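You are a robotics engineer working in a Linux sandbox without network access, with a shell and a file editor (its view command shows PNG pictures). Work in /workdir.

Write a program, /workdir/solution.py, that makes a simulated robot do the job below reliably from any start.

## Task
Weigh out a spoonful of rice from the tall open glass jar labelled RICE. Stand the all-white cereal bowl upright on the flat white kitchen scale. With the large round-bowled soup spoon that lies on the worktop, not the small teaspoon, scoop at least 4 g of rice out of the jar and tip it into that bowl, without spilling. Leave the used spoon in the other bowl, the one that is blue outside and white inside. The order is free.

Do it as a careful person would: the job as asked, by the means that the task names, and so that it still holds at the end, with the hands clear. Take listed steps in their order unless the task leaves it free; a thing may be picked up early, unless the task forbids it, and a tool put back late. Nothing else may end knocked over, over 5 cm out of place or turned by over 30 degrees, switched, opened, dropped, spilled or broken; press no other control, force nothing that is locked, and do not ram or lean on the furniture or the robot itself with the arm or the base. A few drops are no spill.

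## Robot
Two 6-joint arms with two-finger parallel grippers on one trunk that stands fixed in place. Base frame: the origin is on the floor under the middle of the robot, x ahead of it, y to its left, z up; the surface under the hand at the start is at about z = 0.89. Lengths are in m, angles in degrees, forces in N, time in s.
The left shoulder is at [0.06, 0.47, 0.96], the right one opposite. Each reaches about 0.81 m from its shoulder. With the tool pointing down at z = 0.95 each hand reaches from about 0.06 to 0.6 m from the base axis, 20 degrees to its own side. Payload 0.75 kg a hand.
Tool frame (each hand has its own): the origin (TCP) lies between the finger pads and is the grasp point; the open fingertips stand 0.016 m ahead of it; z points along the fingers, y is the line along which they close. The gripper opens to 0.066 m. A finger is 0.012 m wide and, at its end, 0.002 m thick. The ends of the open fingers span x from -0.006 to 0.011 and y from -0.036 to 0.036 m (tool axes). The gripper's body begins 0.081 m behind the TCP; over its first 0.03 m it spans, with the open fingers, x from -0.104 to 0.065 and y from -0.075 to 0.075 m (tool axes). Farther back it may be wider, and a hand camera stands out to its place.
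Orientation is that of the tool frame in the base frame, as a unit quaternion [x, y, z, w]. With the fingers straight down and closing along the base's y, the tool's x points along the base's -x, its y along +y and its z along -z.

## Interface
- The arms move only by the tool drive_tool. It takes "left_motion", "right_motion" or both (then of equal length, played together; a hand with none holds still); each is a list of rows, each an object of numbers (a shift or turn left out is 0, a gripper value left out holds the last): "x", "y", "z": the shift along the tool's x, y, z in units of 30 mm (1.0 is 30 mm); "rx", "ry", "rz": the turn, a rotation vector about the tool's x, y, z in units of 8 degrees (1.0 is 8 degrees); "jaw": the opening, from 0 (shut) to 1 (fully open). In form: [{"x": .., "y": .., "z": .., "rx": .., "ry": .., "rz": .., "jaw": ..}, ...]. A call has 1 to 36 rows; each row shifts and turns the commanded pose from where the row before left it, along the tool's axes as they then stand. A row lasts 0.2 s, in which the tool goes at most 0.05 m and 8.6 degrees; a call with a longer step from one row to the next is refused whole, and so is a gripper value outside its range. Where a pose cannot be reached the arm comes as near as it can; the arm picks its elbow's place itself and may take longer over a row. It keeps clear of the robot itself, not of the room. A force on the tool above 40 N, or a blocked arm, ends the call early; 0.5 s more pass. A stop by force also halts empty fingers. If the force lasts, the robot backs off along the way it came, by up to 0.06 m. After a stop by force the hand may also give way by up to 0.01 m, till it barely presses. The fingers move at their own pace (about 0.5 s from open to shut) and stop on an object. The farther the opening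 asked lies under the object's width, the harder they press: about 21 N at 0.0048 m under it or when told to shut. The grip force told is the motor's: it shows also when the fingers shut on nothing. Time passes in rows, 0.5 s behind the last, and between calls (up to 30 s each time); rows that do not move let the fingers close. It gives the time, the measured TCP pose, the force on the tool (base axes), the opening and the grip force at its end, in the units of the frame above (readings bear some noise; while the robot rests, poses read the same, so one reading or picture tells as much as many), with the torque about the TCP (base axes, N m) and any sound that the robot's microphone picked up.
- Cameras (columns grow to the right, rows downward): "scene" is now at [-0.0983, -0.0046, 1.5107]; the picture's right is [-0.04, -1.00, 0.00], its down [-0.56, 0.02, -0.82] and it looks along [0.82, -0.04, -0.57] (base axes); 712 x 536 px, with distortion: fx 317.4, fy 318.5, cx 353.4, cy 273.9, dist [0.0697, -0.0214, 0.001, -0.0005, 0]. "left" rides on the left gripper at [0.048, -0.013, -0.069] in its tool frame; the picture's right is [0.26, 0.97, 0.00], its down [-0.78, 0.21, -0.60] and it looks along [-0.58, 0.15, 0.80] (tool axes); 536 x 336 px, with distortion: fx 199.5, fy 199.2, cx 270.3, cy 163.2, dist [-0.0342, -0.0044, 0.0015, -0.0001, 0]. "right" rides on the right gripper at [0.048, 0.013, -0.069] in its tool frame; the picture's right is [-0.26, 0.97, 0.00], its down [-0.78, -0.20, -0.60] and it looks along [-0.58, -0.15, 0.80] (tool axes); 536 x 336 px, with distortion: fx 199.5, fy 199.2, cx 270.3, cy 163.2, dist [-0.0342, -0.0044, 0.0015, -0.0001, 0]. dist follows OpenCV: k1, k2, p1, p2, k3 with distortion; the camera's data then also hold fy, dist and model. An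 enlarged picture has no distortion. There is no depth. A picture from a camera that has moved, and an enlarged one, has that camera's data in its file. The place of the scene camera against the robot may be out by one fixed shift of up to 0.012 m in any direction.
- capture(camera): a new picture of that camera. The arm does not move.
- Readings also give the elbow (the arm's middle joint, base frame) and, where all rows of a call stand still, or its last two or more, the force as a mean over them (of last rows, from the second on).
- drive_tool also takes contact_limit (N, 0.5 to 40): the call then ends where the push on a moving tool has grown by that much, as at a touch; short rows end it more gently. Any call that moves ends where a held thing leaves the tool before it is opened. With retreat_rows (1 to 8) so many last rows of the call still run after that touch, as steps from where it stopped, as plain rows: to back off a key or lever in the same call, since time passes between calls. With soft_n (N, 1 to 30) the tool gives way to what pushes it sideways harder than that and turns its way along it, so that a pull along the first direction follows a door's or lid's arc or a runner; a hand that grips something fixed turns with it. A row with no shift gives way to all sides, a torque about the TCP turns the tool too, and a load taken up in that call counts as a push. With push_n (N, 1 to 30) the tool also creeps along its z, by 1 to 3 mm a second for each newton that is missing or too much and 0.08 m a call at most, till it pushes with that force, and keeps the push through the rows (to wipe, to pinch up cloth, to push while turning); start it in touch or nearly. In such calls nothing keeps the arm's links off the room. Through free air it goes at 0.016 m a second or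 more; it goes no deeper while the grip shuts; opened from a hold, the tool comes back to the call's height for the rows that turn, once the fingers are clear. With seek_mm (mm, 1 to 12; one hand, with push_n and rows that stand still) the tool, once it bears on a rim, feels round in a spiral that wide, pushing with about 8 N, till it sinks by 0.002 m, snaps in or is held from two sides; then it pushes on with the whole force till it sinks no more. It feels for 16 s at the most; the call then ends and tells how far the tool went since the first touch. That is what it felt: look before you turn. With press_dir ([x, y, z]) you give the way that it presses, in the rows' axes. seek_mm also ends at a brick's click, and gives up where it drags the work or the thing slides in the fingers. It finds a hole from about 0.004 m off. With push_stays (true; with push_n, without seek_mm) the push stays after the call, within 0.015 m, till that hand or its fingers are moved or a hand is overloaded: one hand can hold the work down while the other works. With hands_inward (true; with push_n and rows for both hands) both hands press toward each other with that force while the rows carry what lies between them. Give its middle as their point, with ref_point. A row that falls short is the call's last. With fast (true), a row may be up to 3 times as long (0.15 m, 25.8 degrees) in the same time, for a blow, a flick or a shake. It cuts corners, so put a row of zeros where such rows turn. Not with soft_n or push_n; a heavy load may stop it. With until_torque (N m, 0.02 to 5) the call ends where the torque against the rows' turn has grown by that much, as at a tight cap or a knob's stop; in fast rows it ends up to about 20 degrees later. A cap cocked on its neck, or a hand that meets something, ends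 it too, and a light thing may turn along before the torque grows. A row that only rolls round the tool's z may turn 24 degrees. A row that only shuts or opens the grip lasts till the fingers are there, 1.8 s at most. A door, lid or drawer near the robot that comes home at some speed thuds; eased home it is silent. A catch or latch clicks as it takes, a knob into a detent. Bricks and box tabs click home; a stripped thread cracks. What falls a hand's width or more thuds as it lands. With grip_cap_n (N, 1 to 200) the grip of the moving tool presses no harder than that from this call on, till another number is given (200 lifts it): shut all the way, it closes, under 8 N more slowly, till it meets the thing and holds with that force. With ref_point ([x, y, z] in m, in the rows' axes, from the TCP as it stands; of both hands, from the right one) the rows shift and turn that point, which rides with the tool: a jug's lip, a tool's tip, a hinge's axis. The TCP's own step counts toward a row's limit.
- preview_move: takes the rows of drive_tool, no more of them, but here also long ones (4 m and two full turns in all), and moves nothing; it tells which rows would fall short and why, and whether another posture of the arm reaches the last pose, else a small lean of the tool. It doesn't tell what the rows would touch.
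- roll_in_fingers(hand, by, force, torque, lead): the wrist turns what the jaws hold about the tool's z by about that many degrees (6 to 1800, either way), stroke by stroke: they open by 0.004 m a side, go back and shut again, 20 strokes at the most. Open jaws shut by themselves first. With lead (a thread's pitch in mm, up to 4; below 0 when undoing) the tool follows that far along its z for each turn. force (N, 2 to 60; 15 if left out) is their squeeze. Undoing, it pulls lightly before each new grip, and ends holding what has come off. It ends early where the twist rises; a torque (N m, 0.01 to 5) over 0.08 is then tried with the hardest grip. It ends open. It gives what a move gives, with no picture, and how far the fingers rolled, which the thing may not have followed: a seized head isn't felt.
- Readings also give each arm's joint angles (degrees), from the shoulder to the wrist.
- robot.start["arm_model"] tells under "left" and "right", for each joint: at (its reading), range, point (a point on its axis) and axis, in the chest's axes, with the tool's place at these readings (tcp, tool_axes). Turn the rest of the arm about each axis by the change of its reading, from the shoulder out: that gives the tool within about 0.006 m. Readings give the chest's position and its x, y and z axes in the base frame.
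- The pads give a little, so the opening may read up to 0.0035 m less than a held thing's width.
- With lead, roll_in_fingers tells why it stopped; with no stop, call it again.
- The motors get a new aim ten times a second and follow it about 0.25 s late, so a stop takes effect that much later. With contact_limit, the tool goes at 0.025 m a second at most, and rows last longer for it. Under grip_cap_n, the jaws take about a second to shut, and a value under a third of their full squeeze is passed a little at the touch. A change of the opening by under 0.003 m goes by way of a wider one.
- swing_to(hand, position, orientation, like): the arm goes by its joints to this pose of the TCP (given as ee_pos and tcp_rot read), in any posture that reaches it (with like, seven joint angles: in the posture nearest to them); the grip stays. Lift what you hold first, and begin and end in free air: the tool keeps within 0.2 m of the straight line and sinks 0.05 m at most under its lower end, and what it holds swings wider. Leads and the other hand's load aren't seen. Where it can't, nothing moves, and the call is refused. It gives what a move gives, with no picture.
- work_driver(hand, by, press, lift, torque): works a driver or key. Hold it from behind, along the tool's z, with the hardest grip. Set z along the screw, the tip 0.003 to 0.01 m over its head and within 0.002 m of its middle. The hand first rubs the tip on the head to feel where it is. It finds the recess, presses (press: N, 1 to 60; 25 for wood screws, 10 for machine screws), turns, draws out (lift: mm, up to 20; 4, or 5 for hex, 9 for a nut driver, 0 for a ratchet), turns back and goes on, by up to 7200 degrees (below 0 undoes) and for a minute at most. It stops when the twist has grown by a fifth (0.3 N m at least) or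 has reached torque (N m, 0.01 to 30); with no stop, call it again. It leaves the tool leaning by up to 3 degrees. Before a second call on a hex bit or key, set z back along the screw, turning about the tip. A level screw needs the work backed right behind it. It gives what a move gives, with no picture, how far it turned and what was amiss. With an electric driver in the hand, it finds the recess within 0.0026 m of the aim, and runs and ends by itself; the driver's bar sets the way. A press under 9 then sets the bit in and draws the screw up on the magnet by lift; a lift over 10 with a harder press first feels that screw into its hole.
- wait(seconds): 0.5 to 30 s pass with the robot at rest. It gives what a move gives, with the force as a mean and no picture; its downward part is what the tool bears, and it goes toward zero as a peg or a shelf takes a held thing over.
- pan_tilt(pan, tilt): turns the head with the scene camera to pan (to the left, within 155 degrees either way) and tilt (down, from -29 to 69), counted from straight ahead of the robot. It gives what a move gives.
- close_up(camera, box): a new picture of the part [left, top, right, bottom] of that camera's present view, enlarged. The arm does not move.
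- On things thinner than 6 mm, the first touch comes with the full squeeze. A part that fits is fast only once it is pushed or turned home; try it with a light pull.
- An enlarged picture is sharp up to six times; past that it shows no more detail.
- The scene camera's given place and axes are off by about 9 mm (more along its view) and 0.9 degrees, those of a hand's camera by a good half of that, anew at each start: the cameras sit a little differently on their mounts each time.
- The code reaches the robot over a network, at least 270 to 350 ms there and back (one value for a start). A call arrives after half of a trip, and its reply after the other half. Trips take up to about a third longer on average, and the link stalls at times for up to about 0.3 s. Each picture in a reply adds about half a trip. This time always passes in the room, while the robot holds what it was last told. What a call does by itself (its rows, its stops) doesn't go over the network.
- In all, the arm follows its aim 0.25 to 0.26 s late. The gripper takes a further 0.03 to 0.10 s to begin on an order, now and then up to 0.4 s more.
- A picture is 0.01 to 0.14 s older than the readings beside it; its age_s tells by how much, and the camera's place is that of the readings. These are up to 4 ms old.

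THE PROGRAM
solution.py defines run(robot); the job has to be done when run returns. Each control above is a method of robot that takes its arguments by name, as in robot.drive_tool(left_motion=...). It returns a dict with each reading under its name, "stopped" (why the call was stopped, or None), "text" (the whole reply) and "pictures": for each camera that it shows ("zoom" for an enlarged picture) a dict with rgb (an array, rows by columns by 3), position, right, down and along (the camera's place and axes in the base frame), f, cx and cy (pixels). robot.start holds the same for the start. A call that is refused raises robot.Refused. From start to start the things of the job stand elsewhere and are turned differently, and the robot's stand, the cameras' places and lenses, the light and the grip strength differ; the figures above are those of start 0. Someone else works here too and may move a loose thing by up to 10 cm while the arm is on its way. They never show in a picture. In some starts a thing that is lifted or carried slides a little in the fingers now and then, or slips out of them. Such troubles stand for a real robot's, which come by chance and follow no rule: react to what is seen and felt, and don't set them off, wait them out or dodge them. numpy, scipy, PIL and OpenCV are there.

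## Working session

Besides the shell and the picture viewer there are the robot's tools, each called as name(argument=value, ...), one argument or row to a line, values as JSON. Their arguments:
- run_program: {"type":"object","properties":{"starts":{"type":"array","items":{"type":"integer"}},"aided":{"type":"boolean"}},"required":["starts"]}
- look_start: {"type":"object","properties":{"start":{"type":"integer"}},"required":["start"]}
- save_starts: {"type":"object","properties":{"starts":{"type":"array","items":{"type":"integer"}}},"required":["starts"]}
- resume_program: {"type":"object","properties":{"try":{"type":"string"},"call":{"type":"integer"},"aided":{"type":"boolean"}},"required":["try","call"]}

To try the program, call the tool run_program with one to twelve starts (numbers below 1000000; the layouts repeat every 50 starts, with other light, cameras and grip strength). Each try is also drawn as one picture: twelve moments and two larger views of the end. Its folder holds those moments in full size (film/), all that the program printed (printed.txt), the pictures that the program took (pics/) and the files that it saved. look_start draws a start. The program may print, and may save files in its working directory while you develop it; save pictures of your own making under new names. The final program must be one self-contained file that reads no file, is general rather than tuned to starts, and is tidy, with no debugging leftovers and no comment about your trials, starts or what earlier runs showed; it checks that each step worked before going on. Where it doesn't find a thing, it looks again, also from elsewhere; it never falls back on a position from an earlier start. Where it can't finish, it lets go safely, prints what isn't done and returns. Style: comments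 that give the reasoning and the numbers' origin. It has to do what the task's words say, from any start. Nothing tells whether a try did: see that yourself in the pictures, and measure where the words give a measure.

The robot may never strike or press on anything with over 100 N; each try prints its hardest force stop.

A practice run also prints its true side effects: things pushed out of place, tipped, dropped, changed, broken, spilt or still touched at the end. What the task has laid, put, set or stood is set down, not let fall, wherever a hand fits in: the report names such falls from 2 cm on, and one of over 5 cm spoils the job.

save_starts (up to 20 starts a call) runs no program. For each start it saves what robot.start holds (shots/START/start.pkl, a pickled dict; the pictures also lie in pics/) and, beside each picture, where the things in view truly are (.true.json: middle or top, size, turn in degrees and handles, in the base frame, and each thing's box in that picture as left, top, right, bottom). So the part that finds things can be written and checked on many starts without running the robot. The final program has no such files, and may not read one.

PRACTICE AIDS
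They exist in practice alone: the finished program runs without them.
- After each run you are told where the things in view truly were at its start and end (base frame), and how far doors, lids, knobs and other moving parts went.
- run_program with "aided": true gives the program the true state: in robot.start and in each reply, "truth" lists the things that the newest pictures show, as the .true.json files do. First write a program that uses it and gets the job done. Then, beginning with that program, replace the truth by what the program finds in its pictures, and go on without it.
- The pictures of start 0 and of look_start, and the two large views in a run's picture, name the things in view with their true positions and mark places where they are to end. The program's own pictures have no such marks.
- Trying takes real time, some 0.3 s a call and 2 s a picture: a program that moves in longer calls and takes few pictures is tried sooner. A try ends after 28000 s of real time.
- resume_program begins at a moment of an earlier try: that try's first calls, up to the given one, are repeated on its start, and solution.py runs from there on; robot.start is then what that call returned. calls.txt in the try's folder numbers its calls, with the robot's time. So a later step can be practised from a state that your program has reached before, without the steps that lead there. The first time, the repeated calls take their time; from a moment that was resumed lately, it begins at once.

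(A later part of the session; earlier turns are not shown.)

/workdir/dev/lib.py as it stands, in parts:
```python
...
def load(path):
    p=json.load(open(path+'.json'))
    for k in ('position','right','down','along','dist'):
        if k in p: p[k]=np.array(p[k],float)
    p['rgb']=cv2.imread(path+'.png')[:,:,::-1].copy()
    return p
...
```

```bash
cd /workdir; ls; ls dev runs; cat dev/mo.py; cat dev/lib.py; cat dev/feas.py; cat dev/tp.py; cat dev/pics.py; cat dev/mont.py
```

```text
dev
out
pics
runs
shots
solution.py
start0
dev:
__pycache__
feas.py
lib.py
mo.py
mont.py
pics.py
tp.py

runs:
004_start1
005_start1
006_start1
007_start1
008_start4
009_start4
010_start4
011_start4
012_start4
013_start4
014_start4
import numpy as np, cv2, pickle
from scipy.spatial.transform import Rotation as Rot
np.set_printoptions(precision=4,suppress=True,linewidth=200)
def rot(axis,deg):
    if isinstance(axis,str): axis=np.eye(3)['xyz'.index(axis)]
    return Rot.from_rotvec(np.asarray(axis,float)*deg,degrees=True).as_matrix()
def pose(p,R=np.eye(3)):
    T=np.eye(4); T[:3,:3]=R; T[:3,3]=p; return T
inv=np.linalg.inv
def rv(R): return Rot.from_matrix(R[:3,:3]).as_rotvec(degrees=True)
DOWN=np.diag([-1.,1,-1])
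def ik(side,T,flip=False):
    s=-1 if side=='left' else 1
    w=T[:3,3]-0.2*T[:3,2]-np.array([0.06,-s*0.47,0.96])
    az=np.degrees(np.arctan2(w[1],w[0])); d=np.linalg.norm(w)
    a,b=0.3059,0.3
    if d>a+b: return None
    up=np.degrees(np.arctan2(np.hypot(w[0],w[1]),w[2])-np.arccos((a*a+d*d-b*b)/(2*a*d)))
    bend=180-np.degrees(np.arccos((a*a+b*b-d*d)/(2*a*b)))
    q2=up-11.31; q4=bend+11.31
    M=(rot('z',az)@rot('y',q2+q4)).T@T[:3,:3]
    r,p,t=Rot.from_matrix(M).as_euler('ZYZ',degrees=True)
    if flip: r,p,t=(r+360)%360-180,-p,(t+360)%360-180
    return np.array([s*az,q2,0,q4,s*r,p,s*t])
def proj(p,X):
    d=np.atleast_2d(X)-p['position']
    x,y=(d@p['right'])/(d@p['along']),(d@p['down'])/(d@p['along'])
    if 'dist' in p:
        k1,k2,p1,p2,k3=p['dist']; r2=x*x+y*y; g=1+k1*r2+k2*r2**2+k3*r2**3
        x,y=x*g+2*p1*x*y+p2*(r2+2*x*x), y*g+p1*(r2+2*y*y)+2*p2*x*y
    return np.c_[p['cx']+p['f']*x,p['cy']+p.get('fy',p['f'])*y]
class Bot:
    def __init__(s,robot):
        s.robot=robot; s.r=s.last=robot.start; s.log=[]
        s.aim={h:s.at(h) for h in ('left','right')}
        s.views={}
    def call(s,name,tag='',**kw):
        s.r=getattr(s.robot,name)(**kw) if True else None
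        r=s.r
        if 'left_ee_pos' in r: s.last=r
        s.log.append(dict(name=name,tag=tag,kw=kw,aim={h:T.copy() for h,T in s.aim.items()},r={k:v for k,v in r.items() if k!='pictures'}))
        return r
    def at(s,h):
        r=getattr(s,'last',s.r)
        return pose(r[h+'_ee_pos'],Rot.from_quat(r[h+'_tcp_rot']).as_matrix())
    def swing(s,h,T,like=None):
        q=ik(h,T) if like is None else like
        s.aim[h]=T.copy()
        return s.call('swing_to',hand=h,position=T[:3,3].tolist(),orientation=Rot.from_matrix(T[:3,:3]).as_quat().tolist(),like=q.tolist())
    def rows(s,h,Ts,jaw=None,**kw):
        out=[];A=s.aim[h]
        for B in Ts:
            q=ik(h,B)
            if q is None or q[5]>125: raise RuntimeError(f'out of reach {q} {B[:3,3]}')
            D=inv(A)@B; A=B
            row=dict(zip(('x','y','z','rx','ry','rz'),map(float,np.r_[D[:3,3]/0.03,rv(D)/8])))
            if jaw is not None: row['jaw']=jaw
            out.append(row)
        for i in range(0,len(out),36):
            s.aim[h]=Ts[min(i+35,len(Ts)-1)].copy()
            r=s.call('drive_tool',**{h+'_motion':out[i:i+36]},**kw)
            if r['stopped']: print('STOP',r['stopped']); break
        return r
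    def move(s,h,B,v=0.12,w=35,ref=np.eye(4),**kw):
        A=s.aim[h]@ref; B=B@ref
        d=B[:3,3]-A[:3,3]; a=rv(A[:3,:3].T@B[:3,:3])
        n=max(1,int(np.ceil(max(np.linalg.norm(d)/v,np.linalg.norm(a)/w)/0.2)))
        return s.rows(h,[pose(A[:3,3]+d*k/n,A[:3,:3]@rot(a,k/n))@inv(ref) for k in range(1,n+1)],**kw)
    def settle(s,h,B,tol=0.002,n=3,ref=np.eye(4)):
        for i in range(n):
            M=s.at(h)@ref; G=B@ref; e=G[:3,3]-M[:3,3]; a=rv(G[:3,:3]@M[:3,:3].T)
            if np.linalg.norm(e)<tol and np.linalg.norm(a)<1: break
            A=s.aim[h]@ref
            if np.linalg.norm(A[:3,3]-M[:3,3])>0.03: raise RuntimeError('not following')
            s.move(h,pose(A[:3,3]+e,rot(a,1)@A[:3,:3])@inv(ref),v=0.03,ref=ref)
    def goto(s,h,B,ref=np.eye(4),n=2,**kw):
        A=s.aim[h]@ref; M=s.at(h)@ref; G=B@ref
        C=pose(G[:3,3]+A[:3,3]-M[:3,3],A[:3,:3]@M[:3,:3].T@G[:3,:3])@inv(ref)
        r=s.move(h,C,ref=ref,**kw); s.settle(h,B,ref=ref,n=n); return r
    def jaw(s,h,j,n=3,**kw): return s.rows(h,[s.aim[h]]*n,jaw=j,**kw)
    def cap(s,c,tag=''):
        p=s.call('capture',tag,camera=c)['pictures'][c]; s.views[c]=p; return p
    def zoom(s,c,X,half,tag=''):
        p=s.views[c]; u,v=proj(p,X)[0]; H,W=p['rgb'].shape[:2]
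        w=max(half*p['f']/((X-p['position'])@p['along']),W/12); h=w*H/W
        box=[int(np.clip(t,0,m)) for t,m in ((u-w,W),(v-h,H),(u+w,W),(v+h,H))]
        return s.call('close_up',tag,camera=c,box=box)['pictures']['zoom']
    def truth(s,name):
        for t in s.r.get('truth',[]):
            if t['name']==name: return t
    def dump(s): pickle.dump(s.log,open('log.pkl','wb'))
    def path(s,h,Bs,ref,v=0.03,w=15,**kw):
        A=s.aim[h]@ref; M=s.at(h)@ref; dp=A[:3,3]-M[:3,3]; dR=A[:3,:3]@M[:3,:3].T; Ts=[]
        for B in Bs:
            B=pose(B[:3,3]+dp,dR@B[:3,:3]); d=B[:3,3]-A[:3,3]; a=rv(A[:3,:3].T@B[:3,:3])
            n=max(1,int(np.ceil(max(np.linalg.norm(d)/v,np.linalg.norm(a)/w)/0.2)))
            Ts+=[pose(A[:3,3]+d*k/n,A[:3,:3]@rot(a,k/n))@inv(ref) for k in range(1,n+1)]; A=B
        return s.rows(h,Ts,**kw)
def look_pose(side,eye,target,up=(0,0,1)):
    sg=1 if side=='left' else -1
    C=np.array([[.26*sg,.97,0],[-.78,.21*sg,-.6],[-.58,.15*sg,.8]]).T
    C=Rot.from_matrix(C).as_matrix()
    eye=np.array(eye,float); a=np.array(target)-eye; a/=np.linalg.norm(a)
    # tool y level
    best=None
    d=np.array(up)-a*(a@up); d/=np.linalg.norm(d)
    R=np.c_[np.cross(d,a),d,a]@C.T
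    return pose(eye-R@np.array([.048,-.013*sg,-.069]),R)
import cv2, json, numpy as np
from mont import mont
np.set_printoptions(precision=4,suppress=True,linewidth=200)
def load(path):
    p=json.load(open(path+'.json'))
    for k in ('position','right','down','along','dist'):
        if k in p: p[k]=np.array(p[k],float)
    p['rgb']=cv2.imread(path+'.png')[:,:,::-1].copy()
    return p
def proj(p,X):
    d=np.atleast_2d(X)-p['position']
    x,y=(d@p['right'])/(d@p['along']),(d@p['down'])/(d@p['along'])
    if 'dist' in p:
        k1,k2,p1,p2,k3=p['dist']; r2=x*x+y*y; g=1+k1*r2+k2*r2**2+k3*r2**3
        x,y=x*g+2*p1*x*y+p2*(r2+2*x*x), y*g+p1*(r2+2*y*y)+2*p2*x*y
    return np.c_[p['cx']+p['f']*x,p['cy']+p.get('fy',p['f'])*y]
def ray(p,uv):
    uv=np.atleast_2d(np.array(uv,float))
    K=np.array([[p['f'],0,p['cx']],[0,p.get('fy',p['f']),p['cy']],[0,0,1]])
    n=cv2.undistortPoints(uv.reshape(-1,1,2),K,p.get('dist',np.zeros(5))).reshape(-1,2)
    return n[:,:1]*p['right']+n[:,1:]*p['down']+p['along']
def onz(p,uv,z):
    d=ray(p,uv); return p['position']+d*((z-p['position'][2])/d[:,2:])
def rect(p,z,c,half,res):
    n=int(2*half/res); g=(np.arange(n)-n/2+.5)*res
    X,Y=np.meshgrid(c[0]-g,c[1]-g,indexing='ij')
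    uv=proj(p,np.c_[X.ravel(),Y.ravel(),np.full(X.size,z)]).reshape(n,n,2).astype(np.float32)
    return cv2.remap(p['rgb'],uv[...,0],uv[...,1],cv2.INTER_CUBIC)
def save(name,rgb): cv2.imwrite('/workdir/out/'+name+'.png',np.ascontiguousarray(rgb[:,:,::-1]))
def grid(im,step=50):
    im=im.copy()
    for x in range(0,im.shape[1],step):
        cv2.line(im,(x,0),(x,8),(255,255,0),1); cv2.putText(im,str(x),(x,18),0,.33,(255,255,0),1)
    for y in range(0,im.shape[0],step):
        cv2.line(im,(0,y),(8,y),(255,255,0),1); cv2.putText(im,str(y),(8,y+4),0,.33,(255,255,0),1)
    return im
from mo import *
import json
def azi(v): return np.degrees(np.arctan2(v[1],v[0]))
def layout(s):
    th={}
    for c in ('scene','left','right'):
        for x in json.load(open(f'/workdir/shots/{s}/pics/000_{c}.true.json'))['things']:
            n=x['name']
            if n=='cereal bowl': n='W' if x['centre'][1]<-0.1 else 'B'
            th[n]=x
    f=lambda n: np.array(th[n].get('centre',th[n].get('top')))
    return dict(W=f('W'),B=f('B'),jar=f('rice jar'),pan=f('kitchen scale pan'),sp=f('soup spoon'),yaw=th['soup spoon']['yaw'])
g=np.array(np.meshgrid(np.linspace(-.104,.065,7),np.linspace(-.075,.075,6),[-.081,-.111])).reshape(3,-1).T
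g=np.r_[g,np.array(np.meshgrid(np.linspace(-.104,.04,5),[-.04,0,.04],[-.15,-.2])).reshape(3,-1).T,np.array(np.meshgrid([-.025,.025],[-.04,.04],[-.055])).reshape(3,-1).T,[[.06,0,-.06]]]
def clear(T,obs):
    P=g@T[:3,:3].T+T[:3,3]; c=P[:,2].min()-0.89+0.01
    for (x,y,r,top) in obs:
        a=np.hypot(P[:,0]-x,P[:,1]-y)-r; b=P[:,2]-top
        c=min(c,np.where((a>0)&(b>0),np.hypot(a,b),np.maximum(a,b)).min())
    return c
def ok(T):
    q=ik('left',T)
    w=np.linalg.norm(T[:3,3]-0.2*T[:3,2]-[.06,.47,.96])
    return q is not None and w<0.59 and 12<q[5]<120 and abs(q[6])<165 and abs(q[4])<165 and q[3]<170
if __name__=='__main__':
  tau=50
  Rg=rot('y',-tau)@DOWN
  G=pose(np.array([-0.1,0,-0.015])-Rg@np.array([0.008,0,0.016]),Rg)  # tool in spoon-bowl frame
  for s in range(50):
    L=layout(s); jar=L['jar']; sh=np.array([.06,.47,0])
    obs=[(*jar[:2],.045,1.048),(*L['B'][:2],.065,.952),(*L['pan'][:2],.065,.97),(*L['pan'][:2],.12,.908)]
    S=pose([*L['sp'][:2],0.906],rot('z',L['yaw']))@pose([.065,0,0])
    direct=(ok(S@G),round(clear(S@G,obs),3))
    rad=azi(jar-sh); best=None
    for pm in (55,52,49,46,43,40,37):
        J=pose([*jar[:2],1.048],rot('z',rad))
        zc=0.005-0.05*np.tan(np.radians(pm))+0.007/np.cos(np.radians(pm))
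        if all(ok(J@pose([a,0,z],rot('y',p))@G) for a,z,p in ((0,.035,pm-20),(0,-.005,pm-8),(0.006,-.03,pm),(.016,zc,pm),(0,0.04,-12))): best=pm;break
    pours=[]
    for az in range(-120,61,10):
      for sg in (1,-1):
        Ts=[pose([*L['pan'][:2],z],rot('z',az)@rot('y',p)@rot('x',sg*r))@G for z,p,r in ((1.09,-5,0),(1.04,-5,0),(1.0,0,0),(.99,8,25),(.985,16,50),(.98,22,75),(.98,25,105))]
        if all(ok(T) for T in Ts): pours.append((round(min(clear(T,obs) for T in Ts),3),az,sg))
    pours.sort(reverse=True)
    blues=[]
    for az in range(-120,61,10):
        T=pose([*L['B'][:2],0.922],rot('z',az))@pose([.018,0,0],rot('y',30))@G
        if ok(T) and ok(pose([0,0,.06])@T): blues.append((round(clear(T,obs),3),az))
    blues.sort(reverse=True)
    print(s,'direct',direct,L['yaw'],'pitch',best,'rad',round(rad),'pour',[tuple(map(float,p)) for p in pours[:2]],'blue',[tuple(map(float,p)) for p in blues[:1]])
import numpy as np
def spoon_angles(t):
    c=np.array(t['centre']); h=np.array(t['handles'][0]); d=c-h
    ph=np.degrees(np.arctan2(-d[2],np.hypot(d[0],d[1])))
    ext=t['foot_top_z'][1]-t['foot_top_z'][0]
    P,R=np.meshgrid(np.radians(np.arange(-40,90,.25)),np.radians(np.arange(0,90,.25)))
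    ct=np.cos(P)*np.cos(R)
    e=((.177*abs(np.sin(P))+.045*np.sin(R)*np.cos(P)+.018*ct-ext)/.0005)**2+((np.degrees(np.arccos(ct))-t['tilt'])/.3)**2+((np.degrees(P)-ph)/1.0)**2
    i=np.unravel_index(e.argmin(),e.shape); return round(np.degrees(P[i]),1),round(np.degrees(R[i]),1)
import sys,glob; sys.path.insert(0,'/workdir/dev')
from mont import *
run=glob.glob(f'/workdir/runs/{int(sys.argv[1]):03d}_*')[0]
fs=[f for f in sorted(glob.glob(run+'/pics/*.png')) if '/000_' not in f]
sel=eval('fs['+sys.argv[2]+']') if ':' in sys.argv[2] else [f for f in fs if int(f.split('/')[-1].split('_')[0]) in eval(sys.argv[2])]
cols=int(sys.argv[3]) if len(sys.argv)>3 else 3
W=int(sys.argv[4]) if len(sys.argv)>4 else 480
ims=[]
for f in sel:
    im=cv2.imread(f); k=W/im.shape[1]; im=cv2.resize(im,None,fx=k,fy=k,interpolation=cv2.INTER_AREA if k<1 else cv2.INTER_CUBIC)
    cv2.putText(im,f.split('/')[-1][:-4],(4,14),0,.5,(0,255,255),1); ims.append(im)
cv2.imwrite('/workdir/out/a.png',mont(ims,cols)); print(len(fs),[f.split('/')[-1][:-4] for f in sel])
import cv2, numpy as np, sys
def mont(ims, cols, scale=1.0):
    ims=[cv2.resize(i,None,fx=scale,fy=scale,interpolation=cv2.INTER_AREA if scale<1 else cv2.INTER_CUBIC) for i in ims]
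    h=max(i.shape[0] for i in ims); w=max(i.shape[1] for i in ims)
    rows=(len(ims)+cols-1)//cols
    out=np.zeros((rows*h,cols*w,3),np.uint8)
    for k,i in enumerate(ims):
        r,c=divmod(k,cols); out[r*h:r*h+i.shape[0],c*w:c*w+i.shape[1]]=i
    return out
```

```bash
cd /workdir; cat solution.py; ls shots/0 shots/0/pics; cat shots/0/pics/*scene*.true.json | head -150
```

```text
import sys; sys.path.insert(0,'/workdir/dev')
from mo import *
from tp import *
def run(robot):
    b=Bot(robot)
    try: go(b)
    finally: b.dump()
def azi(v): return np.degrees(np.arctan2(v[1],v[0]))
def true_pose(b,roll=None):
    t=b.truth('soup spoon'); p,r=spoon_angles(t)
    R=rot('z',t['yaw'])@rot('y',p)@rot('x',-r if roll is None else roll)
    return pose(t['centre'],R)@pose([0.065,0,0.007])
def go(b):
    st=pickle.load(open('/workdir/runs/012_start4/state.pkl','rb')); b.aim=st['aim']; jar=st['jar']; pan=st['pan']
    b.cap('scene'); b.cap('right')
    az=azi(jar-[.06,.47,0]); J=pose(jar,rot('z',az))
    P=lambda s,z,p: J@pose([s,0,z],rot('y',p))
    H=inv(b.at('left'))@true_pose(b); print(spoon_angles(b.truth('soup spoon')))
    def rep(tag,roll=0,pic=True):
        if pic: b.zoom('scene',jar,0.09); b.zoom('right',jar,0.1)
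        t=b.truth('soup spoon'); T=inv(J)@true_pose(b,roll); M=inv(J)@b.at('left')@H
        print(tag,T[:3,3],t['yaw']-az,spoon_angles(t),'model',M[:3,3],b.truth('rice jar')['centre'],b.truth('rice jar')['tilt'],b.last['left_joint angles'])
    for i in range(2):
        b.goto('left',P(-0.005,0.04,35)@inv(H),ref=H,n=1); rep('hover',pic=i==1)
        H=inv(b.at('left'))@true_pose(b,0)
    b.goto('left',P(-0.005,0.03,35)@inv(H),ref=H,n=1)
    b.path('left',[P(0,-0.005,45),P(0.004,-0.02,50)],H); rep('in')
    b.path('left',[P(0.006,-0.035,52),P(0.016,-0.05,53)],H); rep('deep')
    b.path('left',[P(0.017,-0.035,42)],H); rep('lever')
    b.path('left',[P(0.012,-0.018,30)],H); rep('surface')
    b.path('left',[P(0.004,0,20),P(0,0.025,10)],H); rep('out')
    b.path('left',[P(0,0.025,0)],H); rep('level')
    pickle.dump(dict(aim=b.aim,H=H,jar=jar,pan=pan,views=b.views),open('state.pkl','wb'))
shots/0:
pics
start.pkl

shots/0/pics:
000_left.json
000_left.png
000_left.true.json
000_right.json
000_right.png
000_right.true.json
000_scene.json
000_scene.png
000_scene.true.json
{"time_s": 0.0, "things": [{"name": "cereal bowl", "centre": [0.524, -0.337, 0.921], "size": [0.13, 0.128, 0.062], "yaw": 4.0, "tilt": 0, "foot_top_z": [0.89, 0.952], "box": [449, 295, 502, 337]}, {"name": "kitchen scale pan", "top": [0.428, -0.17, 0.908], "size": [0.146, 0.14], "yaw": -90.0}, {"name": "soup spoon", "centre": [0.484, 0.216, 0.899], "size": [0.177, 0.045, 0.018], "yaw": -29.0, "tilt": 0, "foot_top_z": [0.89, 0.908], "handles": [[0.462, 0.228, 0.899]], "box": [238, 322, 287, 374]}, {"name": "rice jar", "centre": [0.408, 0.014, 0.969], "size": [0.09, 0.09, 0.158], "yaw": 141.0, "tilt": 0, "foot_top_z": [0.89, 1.048], "box": [320, 309, 361, 383]}, {"name": "cereal bowl", "centre": [0.593, 0.035,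 0.921], "size": [0.13, 0.128, 0.062], "yaw": 71.0, "tilt": 0, "foot_top_z": [0.89, 0.952], "box": [310, 286, 357, 321]}, {"name": "kitchen scale tare button", "centre": [0.324, -0.225, 0.909], "handles": [[0.324, -0.225, 0.911]], "moves": "slides", "axis": [0.0, 0.0, -1.0], "now": -0.0, "shut_open": [0.0, 0.002], "box": [449, 386, 457, 394]}, {"name": "kitchen scale", "centre": [0.41, -0.17, 0.899], "size": [0.17, 0.22, 0.018], "yaw": -90.0, "tilt": 0, "foot_top_z": [0.89, 0.908], "box": [379, 326, 468, 405]}, {"name": "mug", "centre": [0.66, 0.452, 0.937], "size": [0.116, 0.078, 0.095], "yaw": -90.0, "tilt": 0, "foot_top_z": [0.89, 0.985], "handles": [[0.66, 0.398, 0.945]], "box": [161, 273, 210, 315]}, {"name": "teaspoon", "centre": [0.57, 0.7, 0.897], "size": [0.14, 0.029, 0.014], "yaw": -90.0, "tilt": 0, "foot_top_z": [0.89, 0.904], "handles": [[0.57, 0.719, 0.897]], "box": [55, 326, 111, 336]}]}
```

View /workdir/start0/pics/000_scene.png

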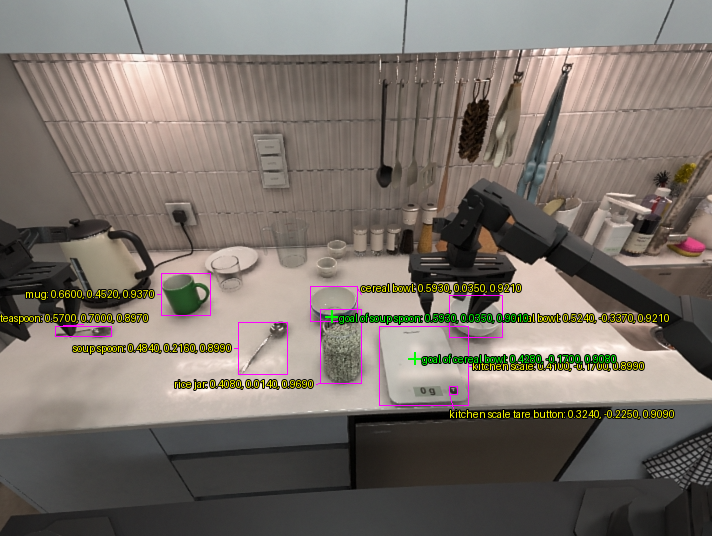

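```bash
cd /workdir; python3 dev/pics.py 14 0: 4 480; python3 - <<'E'
import pickle
s=pickle.load(open('shots/0/start.pkl','rb'))
for k,v in s.items():
    if k not in('pictures',): print(k, str(v)[:700])
for k,v in s['pictures']['scene'].items():
    if k!='rgb': print(k,v)
E
```

```text
17 ['065_zoom', '066_scene', '067_right', '071_zoom', '073_zoom', '076_zoom', '077_zoom', '080_zoom', '081_zoom', '084_zoom', '085_zoom', '087_zoom', '088_zoom', '091_zoom', '092_zoom', '094_zoom', '095_zoom']
stopped None
text t: 0.0
left_ee_pos: [0.3006, 0.4705, 1.1579]
left_tcp_rot: [0.0, 1.0, -0.001, -0.002]
left_ft_force: [0.1, 0.8, 0.7]
left_ft_torque: [0.02, 0.03, 0.0]
left_finger_gap: 0.066
left_finger_force: 0.0
left_joint angles: [-0.2, -19.2, 0.0, 90.8, 0.1, 108.8, -0.2]
left_elbow: [0.0198, 0.4723, 1.2631]
right_ee_pos: [0.306, -0.179, 1.1544]
right_tcp_rot: [0.0, 1.0, -0.004, -0.004]
right_ft_force: [-0.8, -0.6, -0.2]
right_ft_torque: [0.09, -0.03, 0.01]
right_finger_gap: 0.0662
right_finger_force: 0.0
right_joint angles: [49.8, 8.4, 0.0, 60.9, 0.0, 111.4, 49.7]
right_elbow: [0.1251, -0.3907, 1.2469]
chest position: [-0.0002, 0.0, 0.9598]
chest axes: [[1.0, -0.0002, 0.0], [0.0002, 1.0, 0.0], [0.0, 0.0,
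t 0.0
left_ee_pos [0.3006, 0.4705, 1.1579]
left_tcp_rot [0.0, 1.0, -0.001, -0.002]
left_ft_force [0.1, 0.8, 0.7]
left_ft_torque [0.02, 0.03, 0.0]
left_finger_gap 0.066
left_finger_force 0.0
left_joint angles [-0.2, -19.2, 0.0, 90.8, 0.1, 108.8, -0.2]
left_elbow [0.0198, 0.4723, 1.2631]
right_ee_pos [0.306, -0.179, 1.1544]
right_tcp_rot [0.0, 1.0, -0.004, -0.004]
right_ft_force [-0.8, -0.6, -0.2]
right_ft_torque [0.09, -0.03, 0.01]
right_finger_gap 0.0662
right_finger_force 0.0
right_joint angles [49.8, 8.4, 0.0, 60.9, 0.0, 111.4, 49.7]
right_elbow [0.1251, -0.3907, 1.2469]
chest position [-0.0002, 0.0, 0.9598]
chest axes [[1.0, -0.0002, 0.0], [0.0002, 1.0, 0.0], [0.0, 0.0, 1.0]]
head pan, tilt [-2.4, 34.4]
arm_model {'left': {'at': [-0.19, -19.25, 0.0, 90.8, 0.13, 108.83, -0.21], 'range': [[-175.0, 175.0], [-104.0, 70.0], [0.0, 0.0], [2.0, 178.0], [-175.0, 175.0], [-105.0, 126.0], [-175.0, 175.0]], 'point': [[0.06, 0.47, -0.048], [0.06, 0.47, 0.0], [0.06, 0.47, 0.0], [0.0173, 0.4699, 0.3029], [0.207, 0.4705, 0.3661], [0.3019, 0.4708, 0.3978], [0.3012, 0.4706, 0.293]], 'axis': [[0.0, 0.0, -1.0], [-0.0033, 1.0, 0.0], [0.0, 0.0, 0.0], [-0.0033, 1.0, 0.0], [-0.9486, -0.0031, -0.3164], [-0.0025, 1.0, -0.0021], [0.0067, 0.0022, 1.0]], 'slides': [False, False, False, False, False, False, False], 'tcp': [0.3006, 0.4704, 0.198], 'tool_axes': [[-1.0, 0.0003, 0.0059], [0.0003, 1.0, -0.0022], [-0.0059, -0.0022, -1.
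position [-0.0983 -0.0046  1.5107]
right [-0.0426 -0.9991  0.    ]
down [-0.5647  0.0241 -0.825 ]
along [ 0.8242 -0.0352 -0.5652]
f 317.4
cx 353.4
cy 273.9
fy 318.5
dist [ 0.0697 -0.0214  0.001  -0.0005  0.    ]
model radial
age_s 0.099
```

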